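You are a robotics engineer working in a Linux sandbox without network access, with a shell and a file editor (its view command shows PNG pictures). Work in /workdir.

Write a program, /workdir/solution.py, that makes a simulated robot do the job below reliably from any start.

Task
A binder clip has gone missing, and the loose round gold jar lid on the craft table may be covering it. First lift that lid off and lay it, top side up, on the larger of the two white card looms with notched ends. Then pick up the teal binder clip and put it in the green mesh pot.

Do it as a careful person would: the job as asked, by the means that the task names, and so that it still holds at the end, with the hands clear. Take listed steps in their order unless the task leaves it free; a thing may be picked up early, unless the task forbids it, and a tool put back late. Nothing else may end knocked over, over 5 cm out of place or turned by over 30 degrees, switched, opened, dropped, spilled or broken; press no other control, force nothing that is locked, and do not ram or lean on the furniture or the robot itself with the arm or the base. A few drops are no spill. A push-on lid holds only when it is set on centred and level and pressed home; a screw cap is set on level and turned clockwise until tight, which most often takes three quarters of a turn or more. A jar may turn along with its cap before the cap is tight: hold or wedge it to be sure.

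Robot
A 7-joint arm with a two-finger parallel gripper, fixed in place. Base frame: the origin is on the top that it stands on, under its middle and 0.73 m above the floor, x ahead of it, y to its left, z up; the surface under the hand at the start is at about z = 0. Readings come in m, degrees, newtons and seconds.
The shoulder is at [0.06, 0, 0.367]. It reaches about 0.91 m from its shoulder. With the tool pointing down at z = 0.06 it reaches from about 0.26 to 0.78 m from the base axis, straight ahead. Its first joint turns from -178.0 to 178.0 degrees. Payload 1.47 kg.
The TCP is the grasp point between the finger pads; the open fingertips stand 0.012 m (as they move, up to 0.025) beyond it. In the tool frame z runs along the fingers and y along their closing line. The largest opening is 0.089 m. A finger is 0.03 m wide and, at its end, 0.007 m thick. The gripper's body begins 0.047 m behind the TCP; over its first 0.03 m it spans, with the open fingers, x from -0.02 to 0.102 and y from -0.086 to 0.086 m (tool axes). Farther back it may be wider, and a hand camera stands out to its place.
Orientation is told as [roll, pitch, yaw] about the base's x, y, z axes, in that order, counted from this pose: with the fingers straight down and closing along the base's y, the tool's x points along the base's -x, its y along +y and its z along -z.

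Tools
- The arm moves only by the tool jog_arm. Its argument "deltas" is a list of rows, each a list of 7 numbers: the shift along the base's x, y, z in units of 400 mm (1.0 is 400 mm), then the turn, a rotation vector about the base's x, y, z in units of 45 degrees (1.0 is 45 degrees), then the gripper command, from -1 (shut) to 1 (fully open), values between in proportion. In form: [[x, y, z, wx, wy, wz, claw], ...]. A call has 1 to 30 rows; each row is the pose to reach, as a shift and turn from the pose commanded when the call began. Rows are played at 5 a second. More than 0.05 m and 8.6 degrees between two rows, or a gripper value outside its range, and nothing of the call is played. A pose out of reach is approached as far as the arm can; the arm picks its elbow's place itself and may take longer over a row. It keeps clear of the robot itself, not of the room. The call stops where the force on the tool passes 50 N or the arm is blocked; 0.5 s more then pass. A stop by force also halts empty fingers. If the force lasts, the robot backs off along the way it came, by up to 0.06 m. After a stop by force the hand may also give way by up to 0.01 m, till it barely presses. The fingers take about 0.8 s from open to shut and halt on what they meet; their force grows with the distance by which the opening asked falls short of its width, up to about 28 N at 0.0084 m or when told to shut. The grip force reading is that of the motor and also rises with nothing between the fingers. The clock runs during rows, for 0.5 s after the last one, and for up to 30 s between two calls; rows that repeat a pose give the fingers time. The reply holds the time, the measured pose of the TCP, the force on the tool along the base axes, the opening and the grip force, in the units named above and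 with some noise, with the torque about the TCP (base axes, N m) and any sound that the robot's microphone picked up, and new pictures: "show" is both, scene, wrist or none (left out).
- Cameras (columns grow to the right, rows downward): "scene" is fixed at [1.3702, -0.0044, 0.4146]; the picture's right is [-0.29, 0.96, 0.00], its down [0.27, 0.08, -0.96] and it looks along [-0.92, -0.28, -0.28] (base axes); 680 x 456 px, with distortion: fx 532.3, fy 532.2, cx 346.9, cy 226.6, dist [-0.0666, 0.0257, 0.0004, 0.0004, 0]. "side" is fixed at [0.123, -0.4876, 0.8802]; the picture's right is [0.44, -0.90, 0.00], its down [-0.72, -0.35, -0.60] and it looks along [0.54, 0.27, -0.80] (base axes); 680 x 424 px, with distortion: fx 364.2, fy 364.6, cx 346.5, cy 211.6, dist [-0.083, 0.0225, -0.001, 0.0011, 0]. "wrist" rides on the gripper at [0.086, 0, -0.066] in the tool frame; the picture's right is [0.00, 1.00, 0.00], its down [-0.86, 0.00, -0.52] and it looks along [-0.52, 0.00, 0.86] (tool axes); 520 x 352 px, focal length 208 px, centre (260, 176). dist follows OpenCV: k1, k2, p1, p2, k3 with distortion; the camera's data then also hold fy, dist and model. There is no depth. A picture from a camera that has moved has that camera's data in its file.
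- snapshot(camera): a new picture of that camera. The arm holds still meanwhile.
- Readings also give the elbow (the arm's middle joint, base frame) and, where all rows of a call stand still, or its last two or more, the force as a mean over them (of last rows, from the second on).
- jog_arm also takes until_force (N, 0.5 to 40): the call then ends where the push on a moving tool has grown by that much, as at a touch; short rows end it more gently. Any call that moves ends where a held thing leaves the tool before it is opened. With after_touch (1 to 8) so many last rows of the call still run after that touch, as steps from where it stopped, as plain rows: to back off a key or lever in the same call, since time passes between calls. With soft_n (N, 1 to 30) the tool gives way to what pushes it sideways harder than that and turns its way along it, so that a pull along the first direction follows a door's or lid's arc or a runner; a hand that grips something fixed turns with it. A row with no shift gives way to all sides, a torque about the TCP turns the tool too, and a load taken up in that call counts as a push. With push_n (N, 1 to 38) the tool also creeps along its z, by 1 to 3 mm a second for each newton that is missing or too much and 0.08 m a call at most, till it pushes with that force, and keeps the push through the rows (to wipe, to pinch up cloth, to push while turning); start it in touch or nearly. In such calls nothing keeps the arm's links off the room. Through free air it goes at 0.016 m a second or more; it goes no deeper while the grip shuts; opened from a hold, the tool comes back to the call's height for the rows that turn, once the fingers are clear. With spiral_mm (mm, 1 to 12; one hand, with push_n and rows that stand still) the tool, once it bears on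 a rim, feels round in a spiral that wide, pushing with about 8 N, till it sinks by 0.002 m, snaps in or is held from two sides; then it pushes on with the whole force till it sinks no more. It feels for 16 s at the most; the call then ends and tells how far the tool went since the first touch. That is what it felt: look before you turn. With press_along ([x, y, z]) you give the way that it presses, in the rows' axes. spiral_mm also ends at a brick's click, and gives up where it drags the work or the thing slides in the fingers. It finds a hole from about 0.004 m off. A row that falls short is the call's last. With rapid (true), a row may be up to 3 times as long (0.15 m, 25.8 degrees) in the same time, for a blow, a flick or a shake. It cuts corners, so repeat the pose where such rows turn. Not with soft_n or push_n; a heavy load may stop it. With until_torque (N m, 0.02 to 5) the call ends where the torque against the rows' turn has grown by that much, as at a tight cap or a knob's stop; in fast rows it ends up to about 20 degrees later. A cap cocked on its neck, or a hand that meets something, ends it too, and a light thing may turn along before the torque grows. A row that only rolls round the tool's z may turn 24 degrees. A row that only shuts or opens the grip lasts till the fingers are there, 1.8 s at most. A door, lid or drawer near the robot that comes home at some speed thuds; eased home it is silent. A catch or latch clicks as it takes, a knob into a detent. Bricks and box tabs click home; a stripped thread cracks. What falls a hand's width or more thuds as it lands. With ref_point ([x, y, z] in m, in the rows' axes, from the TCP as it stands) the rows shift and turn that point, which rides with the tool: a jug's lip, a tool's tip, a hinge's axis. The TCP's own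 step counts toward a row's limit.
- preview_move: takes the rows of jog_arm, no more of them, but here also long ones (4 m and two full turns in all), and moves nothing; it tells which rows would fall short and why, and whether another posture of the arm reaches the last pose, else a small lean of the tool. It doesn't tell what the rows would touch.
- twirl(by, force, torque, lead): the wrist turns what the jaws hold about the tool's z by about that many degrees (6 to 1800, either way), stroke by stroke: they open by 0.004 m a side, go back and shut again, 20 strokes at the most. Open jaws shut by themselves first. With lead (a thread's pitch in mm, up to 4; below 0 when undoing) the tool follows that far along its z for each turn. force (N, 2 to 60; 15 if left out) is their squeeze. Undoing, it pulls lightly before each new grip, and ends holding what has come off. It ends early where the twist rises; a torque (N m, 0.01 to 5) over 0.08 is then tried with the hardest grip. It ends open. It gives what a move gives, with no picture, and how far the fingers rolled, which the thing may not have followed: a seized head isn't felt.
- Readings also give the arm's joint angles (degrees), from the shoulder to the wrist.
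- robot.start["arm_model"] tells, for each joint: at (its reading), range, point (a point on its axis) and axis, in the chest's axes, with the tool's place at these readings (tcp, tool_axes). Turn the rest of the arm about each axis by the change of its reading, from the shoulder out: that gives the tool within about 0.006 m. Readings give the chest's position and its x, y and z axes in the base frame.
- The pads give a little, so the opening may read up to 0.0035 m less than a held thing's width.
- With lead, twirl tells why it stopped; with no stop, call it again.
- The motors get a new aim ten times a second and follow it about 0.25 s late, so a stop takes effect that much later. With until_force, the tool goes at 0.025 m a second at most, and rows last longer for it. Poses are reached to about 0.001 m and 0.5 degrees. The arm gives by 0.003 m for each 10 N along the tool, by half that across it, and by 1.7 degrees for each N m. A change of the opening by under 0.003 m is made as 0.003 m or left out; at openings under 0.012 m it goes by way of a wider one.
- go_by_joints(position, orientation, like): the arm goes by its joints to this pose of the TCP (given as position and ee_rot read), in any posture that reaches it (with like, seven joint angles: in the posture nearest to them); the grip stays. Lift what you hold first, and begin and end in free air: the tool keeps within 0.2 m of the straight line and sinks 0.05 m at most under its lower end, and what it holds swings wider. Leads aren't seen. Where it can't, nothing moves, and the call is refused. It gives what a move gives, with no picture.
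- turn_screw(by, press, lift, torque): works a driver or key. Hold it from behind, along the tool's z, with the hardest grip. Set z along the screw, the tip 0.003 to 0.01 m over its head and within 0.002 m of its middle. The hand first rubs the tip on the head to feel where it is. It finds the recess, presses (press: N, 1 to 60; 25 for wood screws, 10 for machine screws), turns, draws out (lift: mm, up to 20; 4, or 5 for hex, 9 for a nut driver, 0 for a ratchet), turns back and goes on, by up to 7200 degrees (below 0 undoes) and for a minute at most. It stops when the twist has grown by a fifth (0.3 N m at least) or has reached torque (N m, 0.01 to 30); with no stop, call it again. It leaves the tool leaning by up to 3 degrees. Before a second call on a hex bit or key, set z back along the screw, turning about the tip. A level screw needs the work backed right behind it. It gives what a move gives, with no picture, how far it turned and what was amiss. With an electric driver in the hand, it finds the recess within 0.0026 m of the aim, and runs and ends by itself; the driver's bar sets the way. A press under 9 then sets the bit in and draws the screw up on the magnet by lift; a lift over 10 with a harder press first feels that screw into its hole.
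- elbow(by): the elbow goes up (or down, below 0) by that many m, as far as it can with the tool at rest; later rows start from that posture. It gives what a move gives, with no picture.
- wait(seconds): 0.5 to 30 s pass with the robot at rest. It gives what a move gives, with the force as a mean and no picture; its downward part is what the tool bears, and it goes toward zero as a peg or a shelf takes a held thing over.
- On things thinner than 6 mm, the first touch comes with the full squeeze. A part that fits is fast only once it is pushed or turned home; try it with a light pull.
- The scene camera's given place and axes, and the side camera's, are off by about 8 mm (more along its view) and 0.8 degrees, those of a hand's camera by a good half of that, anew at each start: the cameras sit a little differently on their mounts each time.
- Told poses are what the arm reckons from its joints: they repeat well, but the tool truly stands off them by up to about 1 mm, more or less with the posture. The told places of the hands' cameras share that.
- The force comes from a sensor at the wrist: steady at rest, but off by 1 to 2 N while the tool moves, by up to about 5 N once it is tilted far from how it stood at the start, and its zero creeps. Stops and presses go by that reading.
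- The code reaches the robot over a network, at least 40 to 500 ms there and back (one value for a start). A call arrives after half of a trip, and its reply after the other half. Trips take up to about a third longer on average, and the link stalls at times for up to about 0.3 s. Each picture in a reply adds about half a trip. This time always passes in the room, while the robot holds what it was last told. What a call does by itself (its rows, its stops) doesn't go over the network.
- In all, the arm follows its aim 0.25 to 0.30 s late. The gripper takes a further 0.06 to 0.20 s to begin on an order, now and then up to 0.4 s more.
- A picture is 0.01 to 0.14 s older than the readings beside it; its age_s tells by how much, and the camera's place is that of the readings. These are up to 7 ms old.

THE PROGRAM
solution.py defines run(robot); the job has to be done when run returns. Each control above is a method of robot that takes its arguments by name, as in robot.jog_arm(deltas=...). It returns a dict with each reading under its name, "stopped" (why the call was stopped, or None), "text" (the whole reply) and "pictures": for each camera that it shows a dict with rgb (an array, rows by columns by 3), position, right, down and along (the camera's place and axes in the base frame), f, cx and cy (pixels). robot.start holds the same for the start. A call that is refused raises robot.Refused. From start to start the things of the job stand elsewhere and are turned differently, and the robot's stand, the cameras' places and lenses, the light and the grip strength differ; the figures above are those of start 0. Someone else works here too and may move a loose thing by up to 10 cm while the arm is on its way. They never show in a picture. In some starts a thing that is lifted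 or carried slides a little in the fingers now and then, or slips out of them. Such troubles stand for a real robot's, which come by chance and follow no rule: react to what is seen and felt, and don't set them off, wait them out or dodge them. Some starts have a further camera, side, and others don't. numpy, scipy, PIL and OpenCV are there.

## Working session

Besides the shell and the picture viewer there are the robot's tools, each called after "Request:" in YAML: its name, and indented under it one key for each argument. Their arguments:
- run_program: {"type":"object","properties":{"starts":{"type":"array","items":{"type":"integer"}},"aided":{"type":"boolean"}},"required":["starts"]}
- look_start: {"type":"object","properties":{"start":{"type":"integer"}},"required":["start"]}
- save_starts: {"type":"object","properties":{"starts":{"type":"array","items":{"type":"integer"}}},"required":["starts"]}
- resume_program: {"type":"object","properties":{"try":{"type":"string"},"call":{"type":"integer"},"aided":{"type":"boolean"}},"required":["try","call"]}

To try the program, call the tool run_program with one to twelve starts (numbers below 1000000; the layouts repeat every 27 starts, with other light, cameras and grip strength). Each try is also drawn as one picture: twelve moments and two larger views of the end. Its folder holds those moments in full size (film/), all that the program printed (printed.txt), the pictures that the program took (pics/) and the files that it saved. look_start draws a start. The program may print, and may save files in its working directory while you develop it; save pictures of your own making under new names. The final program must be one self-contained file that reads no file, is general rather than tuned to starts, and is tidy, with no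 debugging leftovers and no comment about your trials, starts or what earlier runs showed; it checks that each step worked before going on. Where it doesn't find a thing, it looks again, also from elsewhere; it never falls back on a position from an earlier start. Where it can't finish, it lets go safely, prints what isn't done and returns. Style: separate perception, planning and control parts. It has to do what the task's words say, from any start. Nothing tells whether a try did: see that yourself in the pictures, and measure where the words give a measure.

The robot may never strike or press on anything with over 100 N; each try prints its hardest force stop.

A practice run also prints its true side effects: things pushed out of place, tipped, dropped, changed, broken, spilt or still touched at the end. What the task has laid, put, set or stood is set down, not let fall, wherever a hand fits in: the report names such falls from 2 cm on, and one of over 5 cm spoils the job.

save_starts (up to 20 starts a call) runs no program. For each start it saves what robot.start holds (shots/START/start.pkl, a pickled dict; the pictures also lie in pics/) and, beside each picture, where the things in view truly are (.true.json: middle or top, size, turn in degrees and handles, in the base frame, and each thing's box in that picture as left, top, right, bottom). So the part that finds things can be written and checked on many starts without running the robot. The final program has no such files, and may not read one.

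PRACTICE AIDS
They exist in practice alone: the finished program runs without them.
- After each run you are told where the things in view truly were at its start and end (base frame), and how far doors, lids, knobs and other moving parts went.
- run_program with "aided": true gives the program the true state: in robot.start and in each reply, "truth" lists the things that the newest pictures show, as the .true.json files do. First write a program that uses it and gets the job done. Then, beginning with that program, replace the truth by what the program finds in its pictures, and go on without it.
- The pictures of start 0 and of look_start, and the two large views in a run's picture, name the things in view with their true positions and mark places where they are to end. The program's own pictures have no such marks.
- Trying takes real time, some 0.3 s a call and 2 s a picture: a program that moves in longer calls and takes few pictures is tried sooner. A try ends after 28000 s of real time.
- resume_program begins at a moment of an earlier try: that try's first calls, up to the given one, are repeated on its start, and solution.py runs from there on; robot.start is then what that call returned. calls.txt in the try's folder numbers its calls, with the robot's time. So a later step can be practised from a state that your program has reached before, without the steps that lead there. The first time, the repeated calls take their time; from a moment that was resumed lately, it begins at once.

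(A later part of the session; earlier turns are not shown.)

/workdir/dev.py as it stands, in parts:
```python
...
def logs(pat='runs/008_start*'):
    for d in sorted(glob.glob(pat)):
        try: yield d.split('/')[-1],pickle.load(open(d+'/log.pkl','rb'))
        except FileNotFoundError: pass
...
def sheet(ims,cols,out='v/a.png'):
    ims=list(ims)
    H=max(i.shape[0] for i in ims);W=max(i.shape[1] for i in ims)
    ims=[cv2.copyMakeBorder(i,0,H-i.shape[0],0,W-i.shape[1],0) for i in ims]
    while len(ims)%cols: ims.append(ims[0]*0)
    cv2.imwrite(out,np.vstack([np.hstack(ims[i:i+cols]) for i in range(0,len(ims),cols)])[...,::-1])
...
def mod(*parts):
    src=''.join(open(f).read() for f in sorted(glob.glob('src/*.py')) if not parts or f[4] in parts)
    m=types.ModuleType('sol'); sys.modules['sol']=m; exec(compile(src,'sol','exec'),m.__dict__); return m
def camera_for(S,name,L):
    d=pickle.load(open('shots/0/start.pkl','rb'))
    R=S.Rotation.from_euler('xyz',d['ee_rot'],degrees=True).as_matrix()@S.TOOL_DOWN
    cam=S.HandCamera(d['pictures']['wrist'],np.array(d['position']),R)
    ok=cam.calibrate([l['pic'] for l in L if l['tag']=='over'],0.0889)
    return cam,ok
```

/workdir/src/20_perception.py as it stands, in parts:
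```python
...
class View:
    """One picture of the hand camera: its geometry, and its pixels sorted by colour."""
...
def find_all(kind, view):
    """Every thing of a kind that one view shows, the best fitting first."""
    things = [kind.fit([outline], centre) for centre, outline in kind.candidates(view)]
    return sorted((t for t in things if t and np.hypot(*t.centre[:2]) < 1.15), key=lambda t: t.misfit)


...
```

```bash
cd /workdir; ls; cat src/10_head.py
```

```text
crop.py
dev.py
ex1.py
ex2.py
ex3.py
ex4.py
lib0.py
mont.py
ortho.py
pics
runs
sheet.py
shots
solution.py
src
start0
t1.py
t2.py
v
"""Lay the gold jar lid on the large card loom, then put the teal binder clip in the mesh pot.

The file has four parts: perception (pictures to things), planning (things to poses and
paths), control (poses to arm calls) and the job, which runs the steps and checks each one.
Lengths are in metres and angles in degrees, in the robot's base frame.
"""
from dataclasses import dataclass

import cv2
import numpy as np
from scipy import ndimage, optimize, sparse
from scipy.spatial.transform import Rotation

UP = np.array([0.0, 0.0, 1.0])
TOOL_DOWN = np.diag([-1.0, 1.0, -1.0])

# The things of the job.
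LID_RADIUS, LID_HEIGHT = 0.027, 0.015
CLIP_WIDTH, CLIP_DEPTH, CLIP_HEIGHT, CLIP_HANDLE = 0.025, 0.0145, 0.010, 0.016
POT_RADIUS, POT_HEIGHT = 0.040, 0.098
LOOM_THICKNESS = 0.005

# The hand, in the tool frame.
FULL_OPENING = 0.089
FINGER_HALF_WIDTH, FINGER_THICKNESS = 0.015, 0.007
CAMERA_MOUNT = np.array([0.086, 0.0, -0.066])


def unit(v):
    return v / np.linalg.norm(v)


def flat(p):
    return np.array([p[0], p[1], 0.0])


def heading(angle):
    return np.array([np.cos(np.radians(angle)), np.sin(np.radians(angle)), 0.0])


def azimuth(v):
    return float(np.degrees(np.arctan2(v[1], v[0])))


def angle_between(a, b):
    return float(np.degrees(np.arccos(np.clip(unit(a) @ unit(b), -1.0, 1.0))))


def turn(axis, angle):
    return Rotation.from_rotvec(unit(axis) * angle, degrees=True).as_matrix()


def ring(centre, radius, normal=UP, count=72):
    """Points of a circle, and their outward directions."""
    a = unit(np.cross([0.0, 1.0, 0.01], normal))
    t = np.linspace(0, 2 * np.pi, count, endpoint=False)
    outward = np.outer(np.cos(t), a) + np.outer(np.sin(t), np.cross(normal, a))
    return centre + radius * outward, outward


def fingertip(opening):
    """How far the fingertips stand beyond the TCP: they swing forward on links as they shut."""
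    return np.sqrt(0.055 ** 2 - (opening / 2 - 0.009) ** 2) - 0.030


def hand_parts(opening):
    """The hand as convex parts. Each is a pair of (x0, x1, y0, y1, z) cross-sections."""
    h, t, w = opening / 2, fingertip(opening), FINGER_HALF_WIDTH
    finger = [
        ((-w, w, h, h + FINGER_THICKNESS, t), (-w, w, h, h + FINGER_THICKNESS, t - 0.018)),
        ((-w, w, h, h + 0.013, t - 0.018), (-w, w, h, h + 0.014, t - 0.036)),
        ((-w, w, h, h + 0.016, t - 0.036), (-w, w, h / 2, h + 0.037, t - 0.058)),
        ((-w, w, h / 2, h + 0.037, t - 0.058), (-w, w, 0.0, h / 2 + 0.064, -0.062)),
    ]
    mirrored = [tuple((x0, x1, -y1, -y0, z) for x0, x1, y0, y1, z in part) for part in finger]
    body = [
        ((-0.022, 0.022, -0.050, 0.050, -0.047), (-0.040, 0.040, -0.052, 0.052, -0.150)),
        ((-0.058, -0.025, -0.018, 0.018, -0.072), (-0.062, -0.025, -0.018, 0.018, -0.115)),
    ]
    camera = [((0.074, 0.104, -0.016, 0.016, -0.056), (0.040, 0.114, -0.016, 0.016, -0.095))]
    return finger + mirrored, body, camera


def part_corners(part):
    return np.array([(x, y, z) for x0, x1, y0, y1, z in part for x in (x0, x1) for y in (y0, y1)])
```

```bash
cd /workdir; cat src/20_perception.py
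```

```text
# ======================================================================================
# Perception
# ======================================================================================

WOOD_CHROMA = np.array([0.33, -0.49])       # ln(R/G), ln(B/G) of the table top in neutral light
DIRECTIONS = np.array([heading(a)[:2] for a in range(0, 360, 10)])


def disc(radius):
    return cv2.getStructuringElement(cv2.MORPH_ELLIPSE, (2 * radius + 1, 2 * radius + 1))


def grow(mask, radius):
    return cv2.dilate(mask.astype(np.uint8), disc(radius)).astype(bool)


def shrink(mask, radius):
    return cv2.erode(mask.astype(np.uint8), disc(radius)).astype(bool)


def blobs(mask, min_pixels):
    count, labels, stats, _ = cv2.connectedComponentsWithStats(mask.astype(np.uint8))
    return [labels == i for i in range(1, count) if stats[i, cv2.CC_STAT_AREA] >= min_pixels]


def pixels_of(mask):
    return np.argwhere(mask)[:, ::-1].astype(float)


def hull_mask(shape, pixels):
    mask = np.zeros(shape, np.uint8)
    cv2.fillConvexPoly(mask, cv2.convexHull(np.clip(pixels, -9000, 9000).round().astype(np.int32)), 1)
    return mask.astype(bool)


def chroma_of(rgb):
    """ln(R/G), ln(B/G) and the green level of each pixel, lightly smoothed."""
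    smooth = cv2.GaussianBlur(rgb.astype(np.float32), (0, 0), 0.7) + 2.0
    return np.log(smooth[..., 0] / smooth[..., 1]), np.log(smooth[..., 2] / smooth[..., 1]), smooth[..., 1]


def told_axes(picture):
    return np.column_stack([picture["right"], picture["down"], picture["along"]])


class HandCamera:
    """The hand camera's place on the tool and its colour cast, both calibrated from pictures."""

    def __init__(self, picture, tcp, tool_axes):
        self.told_mount = tool_axes.T @ (picture["position"] - tcp)
        self.told_axes = tool_axes.T @ told_axes(picture)
        self.mount, self.axes = self.told_mount, self.told_axes
        self.cast = np.zeros(2)

    def calibrate(self, pictures, opening):
        """Use pictures of different places, all taken with the same wide opening."""
        self._find_cast(pictures)
        return self._find_mount(pictures, opening)

    def _find_cast(self, pictures):
        u, v, level = np.concatenate([np.reshape(chroma_of(p["rgb"]), (3, -1)) for p in pictures], axis=1)
        warm = np.column_stack([u, v])[(u - v > 0.45) & (v < -0.2) & (level > 50)]
        if len(warm):
            mode = np.median(warm, axis=0)
            for _ in range(5):
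                distance = np.linalg.norm(warm - mode, axis=1)
                mode = warm[distance <= max(0.08, distance.min())].mean(axis=0)
            self.cast = mode - WOOD_CHROMA

    def _find_mount(self, pictures, opening):
        """Shift and turn the camera until both fingertips project onto their silhouettes."""
        brightest = np.max([p["rgb"].max(axis=2) for p in pictures], axis=0).astype(np.float32)
        brightest = cv2.resize(brightest, None, fx=4, fy=4, interpolation=cv2.INTER_LINEAR)
        lens = pictures[0]

        def project(points, error):
            axes = self.told_axes @ Rotation.from_rotvec(error[3:]).as_matrix()
            local = (points - self.told_mount - error[:3]) @ axes
            return lens["f"] * local[:, :2] / local[:, 2:] + (lens["cx"] - 0.5, lens["cy"] - 0.5)

        tips = []
        for side in (-1, 1):
            h, t, w = opening / 2, fingertip(opening), FINGER_HALF_WIDTH
            corners = np.array([(w, side * (h + FINGER_THICKNESS), t), (w, side * (h + 0.0016), t),
                                (w - 0.001, side * h, t - 0.0008), (-w + 0.0012, side * h, t - 0.0012)])
            u, v = (4 * project(corners, np.zeros(6)).mean(axis=0)).astype(int)
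            left, top = max(u - 240, 0), max(v - 240, 0)
            window = brightest[top:v + 240, left:u + 240]
            dark = window < np.mean(np.percentile(window, (10, 70)))
            parts = blobs(grow(shrink(dark, 6), 6), 3000)
            if not parts:
                return False
            seen = (pixels_of(max(parts, key=lambda part: part[-1].sum())) + (left, top) + 0.5) / 4 - 0.5
            towards = np.array([(-side * np.sin(a), -np.cos(a)) for a in np.radians(np.arange(-30, 100, 10))])
            tips.append((corners, towards, (seen @ towards.T).max(axis=0)))

        def misfit(error):
            edges = [(project(c, error) @ towards.T).max(axis=0) - seen for c, towards, seen in tips]
            return np.concatenate(edges + [error[:3] / 0.005, error[3:] / (0.0015, 0.0015, 0.005)])

        fit = optimize.least_squares(misfit, np.zeros(6), x_scale=0.003)
        if np.abs(fit.fun[:-6]).max() > 2.0:
            return False
        self.mount = self.told_mount + fit.x[:3]
        self.axes = self.told_axes @ Rotation.from_rotvec(fit.x[3:]).as_matrix()
        return True


class View:
    """One picture of the hand camera: its geometry, and its pixels sorted by colour."""

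    def __init__(self, picture, camera, opening, holding=False):
        self.tool_axes = told_axes(picture) @ camera.told_axes.T
        self.tcp = picture["position"] - self.tool_axes @ camera.told_mount
        self.position = self.tcp + self.tool_axes @ camera.mount
        self.axes = self.tool_axes @ camera.axes
        self.focal, self.middle = picture["f"], np.array([picture["cx"], picture["cy"]]) - 0.5
        self.shape = picture["rgb"].shape[:2]
        self.holding = holding
        self.hidden = self._hand_mask(opening)
        self._sort_colours(picture["rgb"], camera.cast)

    def project(self, points):
        local = (np.asarray(points) - self.position) @ self.axes
        return self.focal * local[..., :2] / np.maximum(local[..., 2:], 0.004) + self.middle

    def on_plane(self, pixels, height):
        slope = (np.asarray(pixels) - self.middle) / self.focal
        rays = slope @ self.axes[:, :2].T + self.axes[:, 2]
        return self.position + rays * (height - self.position[2]) / np.minimum(rays[..., 2:], -1e-3)

    def sample(self, image, points, outside=0):
        pixels = self.project(points).astype(np.float32).reshape(-1, np.shape(points)[-2], 2)
        values = cv2.remap(image.astype(np.float32), pixels, None, cv2.INTER_LINEAR, borderValue=outside)
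        return values.reshape(np.shape(points)[:-1])

    def shows(self, points):
        return self.sample(self.hidden, points, outside=1) < 0.5

    def silhouette(self, points):
        return hull_mask(self.shape, self.project(points))

    def _hand_mask(self, opening):
        fingers, body, _ = hand_parts(opening)
        mask = np.zeros(self.shape, bool)
        for part in fingers + body[:1]:
            mask |= self.silhouette(self.tcp + part_corners(part) @ self.tool_axes.T)
        return grow(mask, 2)

    def _sort_colours(self, rgb, cast):
        u, v, level = chroma_of(rgb)
        u, v = u - cast[0], v - cast[1]
        usable = ~self.hidden & (level > 22)
        self.brightness = np.log(level)
        along_wood = (u * WOOD_CHROMA[0] + v * WOOD_CHROMA[1]) / (WOOD_CHROMA @ WOOD_CHROMA)
        yellowness = -v - 1.5 * u
        wood = usable & (np.abs(yellowness) < 0.17) & (along_wood > 0.2) & (along_wood < 1.5)
        wood_level = np.median(level[wood]) if wood.sum() > 2000 else 120.0
        glare = (rgb[..., :2].min(axis=2) > 238) & (v < -0.12) & (yellowness > 0.12)
        self.gold = usable & ((yellowness > 0.2) & (u > -0.02) & (v < -0.33) | glare)
        self.green = usable & (u < -0.17) & (v < 0.55 * u) & (v > 1.9 * u)
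        self.teal = usable & (u < -0.11) & (v > 0.55 * u) & (v < -0.3 * u) & (level > 0.45 * wood_level)
        fine = self.brightness - cv2.GaussianBlur(self.brightness, (0, 0), 2.0)
        self.grain = cv2.GaussianBlur(np.abs(fine), (0, 0), 1.5)
        self.white = usable & (np.hypot(u, v) < 0.13) & (level > 0.95 * wood_level)
        self.bare = (wood & (level > 0.5 * wood_level) | self.white) & (self.grain < 0.022)


class Outline:
    """The convex outline of a blob: how far it reaches in each direction of the picture."""

    def __init__(self, view, blob):
        self.view, self.blob = view, blob
        pixels = pixels_of(blob & ~shrink(blob, 1))
        reach = pixels @ DIRECTIONS.T
        self.reach = reach.max(axis=0) + 0.3
        blocked = grow(np.pad(view.hidden[1:-1, 1:-1], 1, constant_values=True), 2)
        at_block = blocked[pixels[:, 1].astype(int), pixels[:, 0].astype(int)]
        self.whole = ~((reach > self.reach - 1.5) & at_block[:, None]).any(axis=0)
        self.middle = pixels_of(blob).mean(axis=0)

    def misfit(self, inner, outer, blur):
        """Pixels by which the outline leaves the band between two sets of model points."""
        least, most = ((self.view.project(p) @ DIRECTIONS.T).max(axis=0) + blur for p in (inner, outer))
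        return np.maximum(self.reach - most, 0) - np.maximum(least - self.reach, 0) * self.whole


def fit_shape(outlines, shape, guess, spread):
    """Fit shape(parameters) -> (inner, outer) points to outlines. Gives parameters and misfit in m."""
    guess, spread = np.append(guess, 0.0), np.append(spread, 0.25)

    def misfit(steps):
        values = guess + steps * spread
        inner, outer = shape(values[:-1])
        return np.concatenate([o.misfit(inner, outer, values[-1]) for o in outlines] + [steps])

    fit = optimize.least_squares(misfit, np.zeros(len(guess)), loss="soft_l1", max_nfev=40)
    values = (guess + fit.x * spread)[:-1]
    pixel = [np.linalg.norm(shape(values)[1].mean(axis=0) - o.view.position) / o.view.focal for o in outlines]
    errors = np.abs(fit.fun[:-len(guess)]).reshape(len(outlines), -1).mean(axis=1)
    return values, float(np.max(errors * pixel))


def top_outline(view, blob, height):
    """Centre, long side, short side and heading of the long side, of a blob lying at a height."""
    points = view.on_plane(pixels_of(blob), height)[:, :2]
    (x, y), (a, b), angle = cv2.minAreaRect(1000 * points.astype(np.float32))
    return np.array([x / 1000, y / 1000, height]), max(a, b) / 1000, min(a, b) / 1000, angle + 90 * (b > a)


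def solidity(blob):
    return blob.sum() / hull_mask(blob.shape, pixels_of(blob)).sum()


@dataclass
class Lid:
    centre: np.ndarray
    normal: np.ndarray
    misfit: float = 0.0

    @property
    def tilt(self):
        return angle_between(self.normal, UP)

    def face(self, side=1):
        return ring(self.centre + side * self.normal * LID_HEIGHT / 2, LID_RADIUS, self.normal, 36)[0]

    def points(self):
        return np.vstack([self.face(1), self.face(-1)])

    @staticmethod
    def candidates(view):
        for blob in blobs(grow(shrink(view.gold, 1), 1), 80):
            centre, long, short, _ = top_outline(view, blob, 0.02)
            beside_green = (view.green & grow(blob, 3)).sum() > 0.06 * blob.sum()
            if 0.036 < long < 0.11 and short > 0.028 and solidity(blob) > 0.6 and not beside_green:
                yield centre, Outline(view, blob)

    @staticmethod
    def fit(outlines, near):
        def lid_at(p):
            return Lid(p[:3], unit(np.array([p[3], p[4], 1.0])))

        values, misfit = fit_shape(outlines, lambda p: (lid_at(p).face(), lid_at(p).points()),
                                   [near[0], near[1], 0.012, 0, 0], [0.03, 0.03, 0.008, 0.4, 0.4])
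        lid = lid_at(values)
        lid.misfit = misfit
        return lid if misfit < 0.0013 and -0.002 < lid.centre[2] < 0.06 else None


@dataclass
class Pot:
    centre: np.ndarray
    misfit: float = 0.0

    @property
    def mouth(self):
        return flat(self.centre) + POT_HEIGHT * UP

    def points(self):
        return np.vstack([ring(self.mouth, POT_RADIUS)[0], ring(flat(self.centre), POT_RADIUS)[0]])

    @staticmethod
    def candidates(view):
        for joined in blobs(grow(view.green, 3), 300):
            blob = joined & view.green
            centre, long, short, _ = top_outline(view, blob, POT_HEIGHT / 2)
            if blob.sum() > 120 and 0.06 < long < 0.3 and short > 0.05:
                yield centre, Outline(view, blob)

    @staticmethod
    def fit(outlines, near):
        def shape(p):
            points = Pot(np.append(p, 0.0)).points()
            return points, points

        values, misfit = fit_shape(outlines, shape, near[:2], [0.1, 0.1])
        return Pot(np.append(values, POT_HEIGHT / 2), misfit) if misfit < 0.0035 else None

    def holds_clip(self, view):
        """Whether a clip's worth of teal shows on the pot's floor."""
        floor = ring(flat(self.centre) + 0.012 * UP, POT_RADIUS - 0.003)[0]
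        inside = view.silhouette(floor)
        share = max((b.sum() for b in blobs(view.teal & inside, 1)), default=0) / max(inside.sum(), 1)
        return share > 0.012


@dataclass
class Clip:
    centre: np.ndarray          # of the wedge-shaped body
    yaw: float                  # heading from the jaws to the handles
    misfit: float = 0.0

    @property
    def base(self):
        return self.centre[2] - CLIP_HEIGHT / 2

    def _points(self, profile):
        back, across = heading(self.yaw), heading(self.yaw + 90)
        return np.array([self.centre + a * back + side * w * across + (z - CLIP_HEIGHT / 2) * UP
                         for a, w, z in profile for side in (-1, 1)])

    def points(self):
        d, w = CLIP_DEPTH / 2, CLIP_WIDTH / 2
        return self._points([(-d, w, 0.0), (-d, w, 0.0025), (d - 0.003, w, CLIP_HEIGHT), (d, w, 0.0)])

    def handles(self):
        return self._points([(CLIP_DEPTH / 2 + CLIP_HANDLE - 0.003, 0.006, 0.0)])

    @staticmethod
    def candidates(view):
        for joined in blobs(grow(view.teal, 2), 60):
            blob = joined & view.teal
            centre, long, short, _ = top_outline(view, blob, CLIP_HEIGHT / 2)
            beside_green = (view.green & grow(blob, 4)).sum() > 1.2 * blob.sum()
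            if 0.012 < long < 0.042 and 0.006 < short < 0.028 and solidity(blob) > 0.5 and not beside_green:
                yield centre, Outline(view, blob)

    @staticmethod
    def fit(outlines, near):
        def shape(p):
            points = Clip(p[:3], p[3]).points()
            return points, points

        width_heading = top_outline(outlines[-1].view, outlines[-1].blob, CLIP_HEIGHT / 2)[3]
        fits = [fit_shape(outlines, shape, [near[0], near[1], CLIP_HEIGHT / 2, width_heading + side],
                          [0.03, 0.03, 0.004, 30.0]) for side in (-90, 90)]
        values, misfit = min(fits, key=lambda fit: fit[1])
        return Clip(values[:3], values[3], misfit) if misfit < 0.004 else None


def find_all(kind, view):
    """Every thing of a kind that one view shows, the best fitting first."""
    things = [kind.fit([outline], centre) for centre, outline in kind.candidates(view)]
    return sorted((t for t in things if t and np.hypot(*t.centre[:2]) < 1.15), key=lambda t: t.misfit)


def measure(kind, views, near, radius):
    """The thing of a kind closest to a place, fitted to all these views at once."""
    outlines = []
    for view in views:
        found = [(np.linalg.norm((c - near)[:2]), c, o) for c, o in kind.candidates(view)]
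        distance, centre, outline = min(found, key=lambda f: f[0], default=(np.inf, None, None))
        if distance > radius:
            return None
        outlines.append(outline)
    return kind.fit(outlines, centre)
```

```bash
cd /workdir; cat lib0.py ex4.py; cat dev.py t2.py
```

```text
import numpy as np, pickle
from scipy.spatial.transform import Rotation as Rot
R0=np.diag([-1.,1.,-1.]); SH=np.array([0.06,0,0.367])
def rot_of(e): return Rot.from_euler('xyz',e,degrees=True).as_matrix()@R0
def eul_of(R): return Rot.from_matrix(R@R0).as_euler('xyz',degrees=True)
def radial(p):
    d=np.array([p[0]-SH[0],p[1]-SH[1],0]); return d/np.linalg.norm(d)
def tool(p,lean,spin=0):
    r=radial(p); k=np.array([0,0,1.]); a=np.radians(lean)
    z=np.sin(a)*r-np.cos(a)*k; x=np.cos(a)*r+np.sin(a)*k
    R=np.c_[x,np.cross(z,x),z]
    return R@Rot.from_euler('z',spin,degrees=True).as_matrix()
class Arm:
    def __init__(s,robot): s.r=robot; s.last=robot.start; s.g=1.0; s.log=[]
    @property
    def p(s): return np.array(s.last['position'])
    @property
    def R(s): return rot_of(s.last['ee_rot'])
    def note(s,res,tag=''):
        s.last=res
        print(tag,'t',res['t'],res['position'],res['ee_rot'],'F',res['contact_force'],'w',res['width'],res['grasp_force'],'q',[round(q) for q in res['joint angles']],(res['stopped'] or '')[:60])
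        return res
    def move(s,p=None,R=None,g=None,step=0.03,ang=6,hold=0,tag='',**kw):
        p=s.p if p is None else np.array(p,float); R=s.R if R is None else R
        if g is not None: s.g=g
        while True:
            d=p-s.p; w=Rot.from_matrix(R@s.R.T).as_rotvec(degrees=True)
            n=max(1,int(np.ceil(max(np.linalg.norm(d)/step,np.linalg.norm(w)/ang))))
            m=min(n,30-hold)
            rows=[[*(d*(i/n)/0.4),*(w*(i/n)/45),s.g] for i in range(1,m+1)]
            if m==n: rows+=[rows[-1]]*hold
            res=s.note(s.r.jog_arm(deltas=[[float(v) for v in r] for r in rows],**kw),tag)
            if m==n or res['stopped']: return res
    def joints(s,p,R,like=None):
        return s.note(s.r.go_by_joints(position=[float(v) for v in p],orientation=[float(v) for v in eul_of(R)],like=like),'joints')
    def snap(s,cam='wrist',tag=''):
        res=s.r.snapshot(camera=cam)
        pic=res['pictures'][cam]
        s.log.append(dict(tag=tag,cam=cam,pic=pic,truth=res.get('truth'),state={k:v for k,v in s.last.items() if k not in('pictures',)}))
        return res
    def save(s): pickle.dump(s.log,open('log.pkl','wb'))
def gcmd(w): return float(np.clip(w/0.089*2-1,-1,1))
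def truth(res,name):
    for t in res['truth']:
        if t['name']==name: return t
def tip(w):
    y=0.035465-(0.0445-w/2); return 0.012+np.sqrt(0.055**2-y*y)-0.042039
def frame(close_az,lean,p):
    y=np.array([np.cos(np.radians(close_az)),np.sin(np.radians(close_az)),0]); k=np.array([0,0,1.])
    o=np.cross(y,k)
    if o@radial(p)<0: o=-o
    a=np.radians(lean); z=np.sin(a)*o-np.cos(a)*k; x=np.cos(a)*o+np.sin(a)*k
    return np.c_[x,np.cross(z,x),z]
def tcp_for(obj,R,w,a,b): return obj-R@np.array([-0.015+a,0,tip(w)-b])
up=np.array([0,0,1.])
def margin(p,R):
    D=p-0.2468*R[:,2]-SH; al=D@R[:,2]; return 0.6489-np.hypot(al,np.linalg.norm(D-al*R[:,2])-0.076)
def least(fn,lo=0,hi=50,m=0.006):
    for l in range(lo,hi):
        p,R=fn(l)
        if margin(p,R)>m: break
    return p,R
def view(c,h,off=0.0,spin=0):
    def fn(l):
        R=tool(c,l,spin); cam=np.array([c[0],c[1],h])-off*radial(c)
        return cam-R@[0.086,0,-0.066],R
    return least(fn,20,45,0.01)
class Job:
    def __init__(s,robot): s.a=Arm(robot); s.k={}; s.upd(robot.start)
    def upd(s,res):
        for t in res['truth']:
            n=t['name']
            if n in('lid','binder clip','hook pot','large card loom'):
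                o=s.k.get(n)
                if o is None or np.abs(np.subtract(o['centre'],t['centre'])).max()>0.0015 or abs(o['tilt']-t['tilt'])>2: print('   *',n,t['centre'],t['yaw'],t['tilt'])
                s.k[n]=t
    def snap(s,tag): s.upd(s.a.snap(tag=tag))
    def c(s,n): return np.array(s.k[n]['centre'])
    def lid(s):
        a=s.a
        for i in range(3):
            c=s.c('lid'); a.move(*view(c,0.17,0.05),g=gcmd(0.089)); s.snap('lid1')
            if np.linalg.norm(c-s.c('lid'))<0.005: break
        c=s.c('lid'); a.move(*view(c,0.15,-0.02,25)); s.snap('lid2')
        for i in range(3):
            c=s.c('lid'); t=s.k['lid']
            az=t['yaw'] if t['tilt']>8 else np.degrees(np.arctan2(radial(c)[1],radial(c)[0]))+90
            def fn(l):
                R=frame(az,l,c); return tcp_for(c,R,0.054,0.013,(c[2]-0.003-0.013*np.sin(np.radians(l)))/np.cos(np.radians(l)) if c[2]>0.0135 or c[2]<0.01 else 0.005),R
            p,R=least(fn,8)
            a.move(p+0.04*up,R,g=gcmd(0.068)); s.snap('lid3')
            if np.linalg.norm(c-s.c('lid'))<0.003: break
        a.move(p,R,until_force=4,tag='down'); s.snap('lid4')
        a.move(g=-1,hold=2,tag='close')
        if a.last['width']<0.04: a.move(a.p+0.05*up,g=1); return False
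        off=p-c
        if a.move(p+0.03*up,R,tag='lift')['stopped']: a.move(a.p+0.05*up); return False
        s.snap('lid5')
        spot=s.c('large card loom')+[-0.055,0,0.0025+0.015]
        if a.move(spot+off+0.025*up,R,tag='carry')['stopped']: s.snap('lost'); a.move(a.p+0.05*up); return False
        s.snap('lid6')
        a.move(spot+off-0.015*up,R,until_force=2,tag='place')
        a.move(g=gcmd(0.068),hold=2,tag='open')
        a.move(a.p+0.08*up); s.snap('lid7')
        return True
    def clip(s):
        a=s.a
        for i in range(3):
            c=s.c('binder clip' if 'binder clip' in s.k else 'lid0'); a.move(a.p+up*max(0,0.1-a.p[2])); a.move(*view(c,0.17,0.03),g=gcmd(0.06)); s.snap('clip1')
            if np.linalg.norm(c-s.c('binder clip'))<0.005: break
        for i in range(3):
            c=s.c('binder clip'); t=s.k['binder clip']; y=np.radians(t['yaw'])
            def fn(l):
                R=frame(t['yaw'],l,c); k=c+(0.004*np.array([np.sin(y),-np.cos(y),0]) if t['tilt']<30 else 0); k[2]=c[2]-0.005 if t['tilt']<30 else c[2]-0.008
                return tcp_for(k,R,0.025,max(0,15-l)*0.001,0),R
            p,R=least(fn,0,m=0.004)
            a.move(p+0.03*up,R,g=gcmd(0.04)); s.snap('clip2')
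            if np.linalg.norm(c-s.c('binder clip'))<0.003: break
        a.move(p-0.005*up,R,until_force=2,tag='touch'); s.snap('clip3')
        a.move(a.p+0.0015*up)
        a.move(g=-1,hold=2,tag='close')
        if a.last['width']<0.01: a.move(a.p+0.05*up,g=1); return False
        if a.move(a.p+0.06*up,tag='lift')['stopped']: s.snap('lost'); return False
        s.snap('clip4')
        pot=s.c('hook pot')
        if a.move(*view(pot,0.27,0.02),tag='carry')['stopped']: s.snap('lost'); s.upd(a.snap('side')); return False
        s.snap('pot1')
        for i in range(3):
            rim=s.c('hook pot')*[1,1,0]+0.098*up
            p,R=least(lambda l:(rim+tool(rim,l)[:,2]*0.02,tool(rim,l)),8)
            if a.move(rim-R[:,2]*0.045,R)['stopped']: s.snap('lost'); return False
            s.snap('pot2')
            if np.linalg.norm((rim-s.c('hook pot'))[:2])<0.003: break
        a.move(rim+R[:,2]*0.013,R,until_force=2,tag='in'); s.snap('pot3')
        a.move(g=gcmd(0.030),hold=2,tag='open')
        a.move(rim-R[:,2]*0.05,R); a.move(*view(rim,0.25,0.0),g=1); s.snap('pot4')
        return True
def run(robot):
    j=Job(robot); a=j.a; j.k['lid0']=j.k['lid']
    for i,az in enumerate((-10,-55,-100)):
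        c=SH+0.55*np.array([np.cos(np.radians(az)),np.sin(np.radians(az)),0]); p,R=view(c,0.45)
        if i==0: a.joints(p,R,like=[az,0,0,100,0,50,0])
        else: a.move(p,R,step=0.04,ang=8)
        j.snap('over')
    j.k['lid0']=j.k['lid']
    try:
        for i in range(4):
            if j.lid(): break
        for i in range(4):
            if j.clip(): break
    finally: a.save()
import pickle,glob,numpy as np,cv2
def logs(pat='runs/008_start*'):
    for d in sorted(glob.glob(pat)):
        try: yield d.split('/')[-1],pickle.load(open(d+'/log.pkl','rb'))
        except FileNotFoundError: pass
def tr(l,n):
    for t in l['truth'] or []:
        if t['name']==n: return t
def sheet(ims,cols,out='v/a.png'):
    ims=list(ims)
    H=max(i.shape[0] for i in ims);W=max(i.shape[1] for i in ims)
    ims=[cv2.copyMakeBorder(i,0,H-i.shape[0],0,W-i.shape[1],0) for i in ims]
    while len(ims)%cols: ims.append(ims[0]*0)
    cv2.imwrite(out,np.vstack([np.hstack(ims[i:i+cols]) for i in range(0,len(ims),cols)])[...,::-1])
import types,sys
def mod(*parts):
    src=''.join(open(f).read() for f in sorted(glob.glob('src/*.py')) if not parts or f[4] in parts)
    m=types.ModuleType('sol'); sys.modules['sol']=m; exec(compile(src,'sol','exec'),m.__dict__); return m
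def camera_for(S,name,L):
    d=pickle.load(open('shots/0/start.pkl','rb'))
    R=S.Rotation.from_euler('xyz',d['ee_rot'],degrees=True).as_matrix()@S.TOOL_DOWN
    cam=S.HandCamera(d['pictures']['wrist'],np.array(d['position']),R)
    ok=cam.calibrate([l['pic'] for l in L if l['tag']=='over'],0.0889)
    return cam,ok
from dev import *
S=mod(); np.set_printoptions(precision=1,suppress=True)
ims=[]
for name,L in logs():
    cam,ok=camera_for(S,name,L); print(name,ok,(cam.mount-cam.told_mount)*1000,np.round(cam.cast*100))
    V={}
    for l in L:
        if l['cam']=='wrist' and l['tag'] not in V: V[l['tag']]=(S.View(l['pic'],cam,l['state']['width']),l)
    s=''
    for tags in (['lid1'],['lid1','lid2'],['lid1','lid2','lid3']):
        t=tr(V['lid1'][1],'lid'); o=S.measure(S.Lid,[V[k][0] for k in tags],t['centre'],0.03)
        s+=' lid %s tilt %.0f az %.0f m %.1f'%((o.centre-t['centre'])*1000,o.tilt,S.azimuth(o.normal),o.misfit*1000) if o else ' none'
    print(s); s=''
    for tags in (['clip1'],['clip2'],['clip1','clip2']):
        t=tr(V['clip1'][1],'binder clip'); o=S.measure(S.Clip,[V[k][0] for k in tags],t['centre'],0.03)
        s+=' clip %s yaw %.0f m %.1f'%((o.centre-t['centre'])*1000,o.yaw%360-90-t['yaw'],o.misfit*1000) if o else ' none'
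    print(s); s=''
    for k in ('pot1','pot2','pot4'):
        if k not in V: continue
        t=tr(V[k][1],'hook pot'); o=S.measure(S.Pot,[V[k][0]],t['centre'],0.05)
        s+=' pot %s m %.1f %s'%((o.centre-t['centre'])[:2]*1000,o.misfit*1000,o.holds_clip(V[k][0])) if o else ' none'
    print(s)
```

View /workdir/start0/pics/000_scene.png

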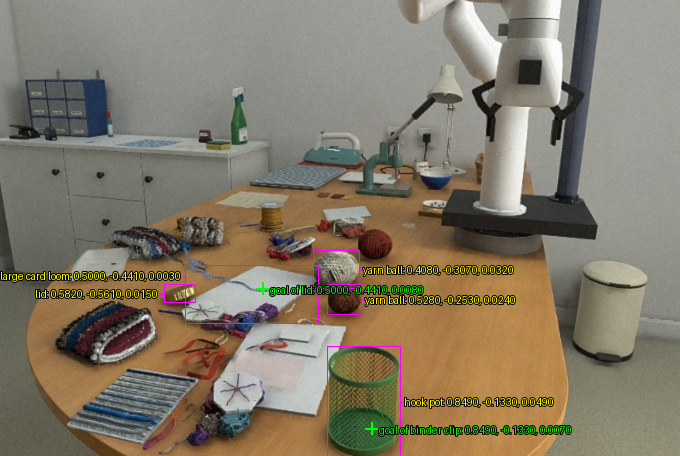

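```bash
cd /workdir; cat > t3.py <<'E'
from dev import *
S=mod(); np.set_printoptions(precision=3,suppress=True)
ims=[]
for name,L in logs():
    cam,ok=camera_for(S,name,L); print(name)
    for l in L:
        if l['tag']=='over':
            v=S.View(l['pic'],cam,l['state']['width'])
            print('  ',[ (k.__name__,t.centre,round(t.misfit*1000,1)) for k in (S.Lid,S.Pot,S.Clip) for t in S.find_all(k,v)])
            if name[-1] in '05': ims.append(l['pic']['rgb'])
sheet(ims,3)
E
python t3.py
```

```text
008_start0
   [('Lid', array([ 0.581, -0.553,  0.01 ]), 0.3), ('Lid', array([ 0.09 , -0.596,  0.016]), 0.8)]
   [('Lid', array([ 0.582, -0.561,  0.013]), 0.3), ('Lid', array([ 0.1  , -0.588,  0.006]), 0.5), ('Clip', array([ 0.329, -0.723,  0.004]), 1.5)]
   [('Clip', array([ 0.349, -0.728,  0.004]), 1.8)]
008_start1
   [('Lid', array([ 0.528, -0.568,  0.002]), 0.7), ('Pot', array([ 0.67 , -0.057,  0.049]), 2.5)]
   [('Lid', array([ 0.532, -0.562,  0.008]), 0.2), ('Lid', array([ 0.039, -0.592,  0.004]), 1.0), ('Clip', array([ 0.277, -0.725,  0.002]), 2.2)]
   []
008_start2
   [('Lid', array([ 0.582, -0.553,  0.01 ]), 0.4), ('Lid', array([ 0.109, -0.571,  0.033]), 0.8), ('Pot', array([ 0.664, -0.028,  0.049]), 2.8)]
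   [('Lid', array([ 0.582, -0.559,  0.014]), 0.1), ('Lid', array([ 0.098, -0.586,  0.009]), 0.6), ('Clip', array([ 0.328, -0.721,  0.004]), 1.8)]
   [('Clip', array([-0.563, -0.293,  0.005]), 0.7)]
008_start4
   [('Lid', array([ 0.527, -0.564,  0.008]), 0.5), ('Pot', array([ 0.67 , -0.058,  0.049]), 2.9)]
   [('Lid', array([ 0.527, -0.561,  0.012]), 0.1), ('Lid', array([ 0.036, -0.593,  0.007]), 0.7), ('Clip', array([ 0.272, -0.724,  0.004]), 1.5)]
   []
008_start5
   [('Lid', array([ 0.53 , -0.559,  0.007]), 0.4), ('Pot', array([ 0.658, -0.047,  0.049]), 2.2)]
   [('Lid', array([ 0.531, -0.563,  0.012]), 0.2), ('Lid', array([ 0.046, -0.588,  0.013]), 0.4), ('Clip', array([-0.464, -0.407,  0.005]), 0.3), ('Clip', array([ 0.275, -0.721,  0.003]), 2.1)]
   [('Lid', array([ 0.518, -0.566,  0.013]), 0.0), ('Clip', array([ 0.29 , -0.722,  0.003]), 1.8)]
008_start6
   [('Lid', array([ 0.072, -0.616,  0.014]), 0.1), ('Lid', array([ 0.58 , -0.572,  0.009]), 0.4), ('Pot', array([ 0.657, -0.02 ,  0.049]), 3.0)]
   [('Lid', array([ 0.576, -0.565,  0.012]), 0.2), ('Lid', array([ 0.093, -0.593,  0.01 ]), 0.5), ('Clip', array([-0.443, -0.435,  0.005]), 0.5), ('Clip', array([ 0.323, -0.728,  0.004]), 1.8)]
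   [('Clip', array([-0.589, -0.282,  0.005]), 0.1), ('Clip', array([ 0.335, -0.721,  0.004]), 1.3)]
```

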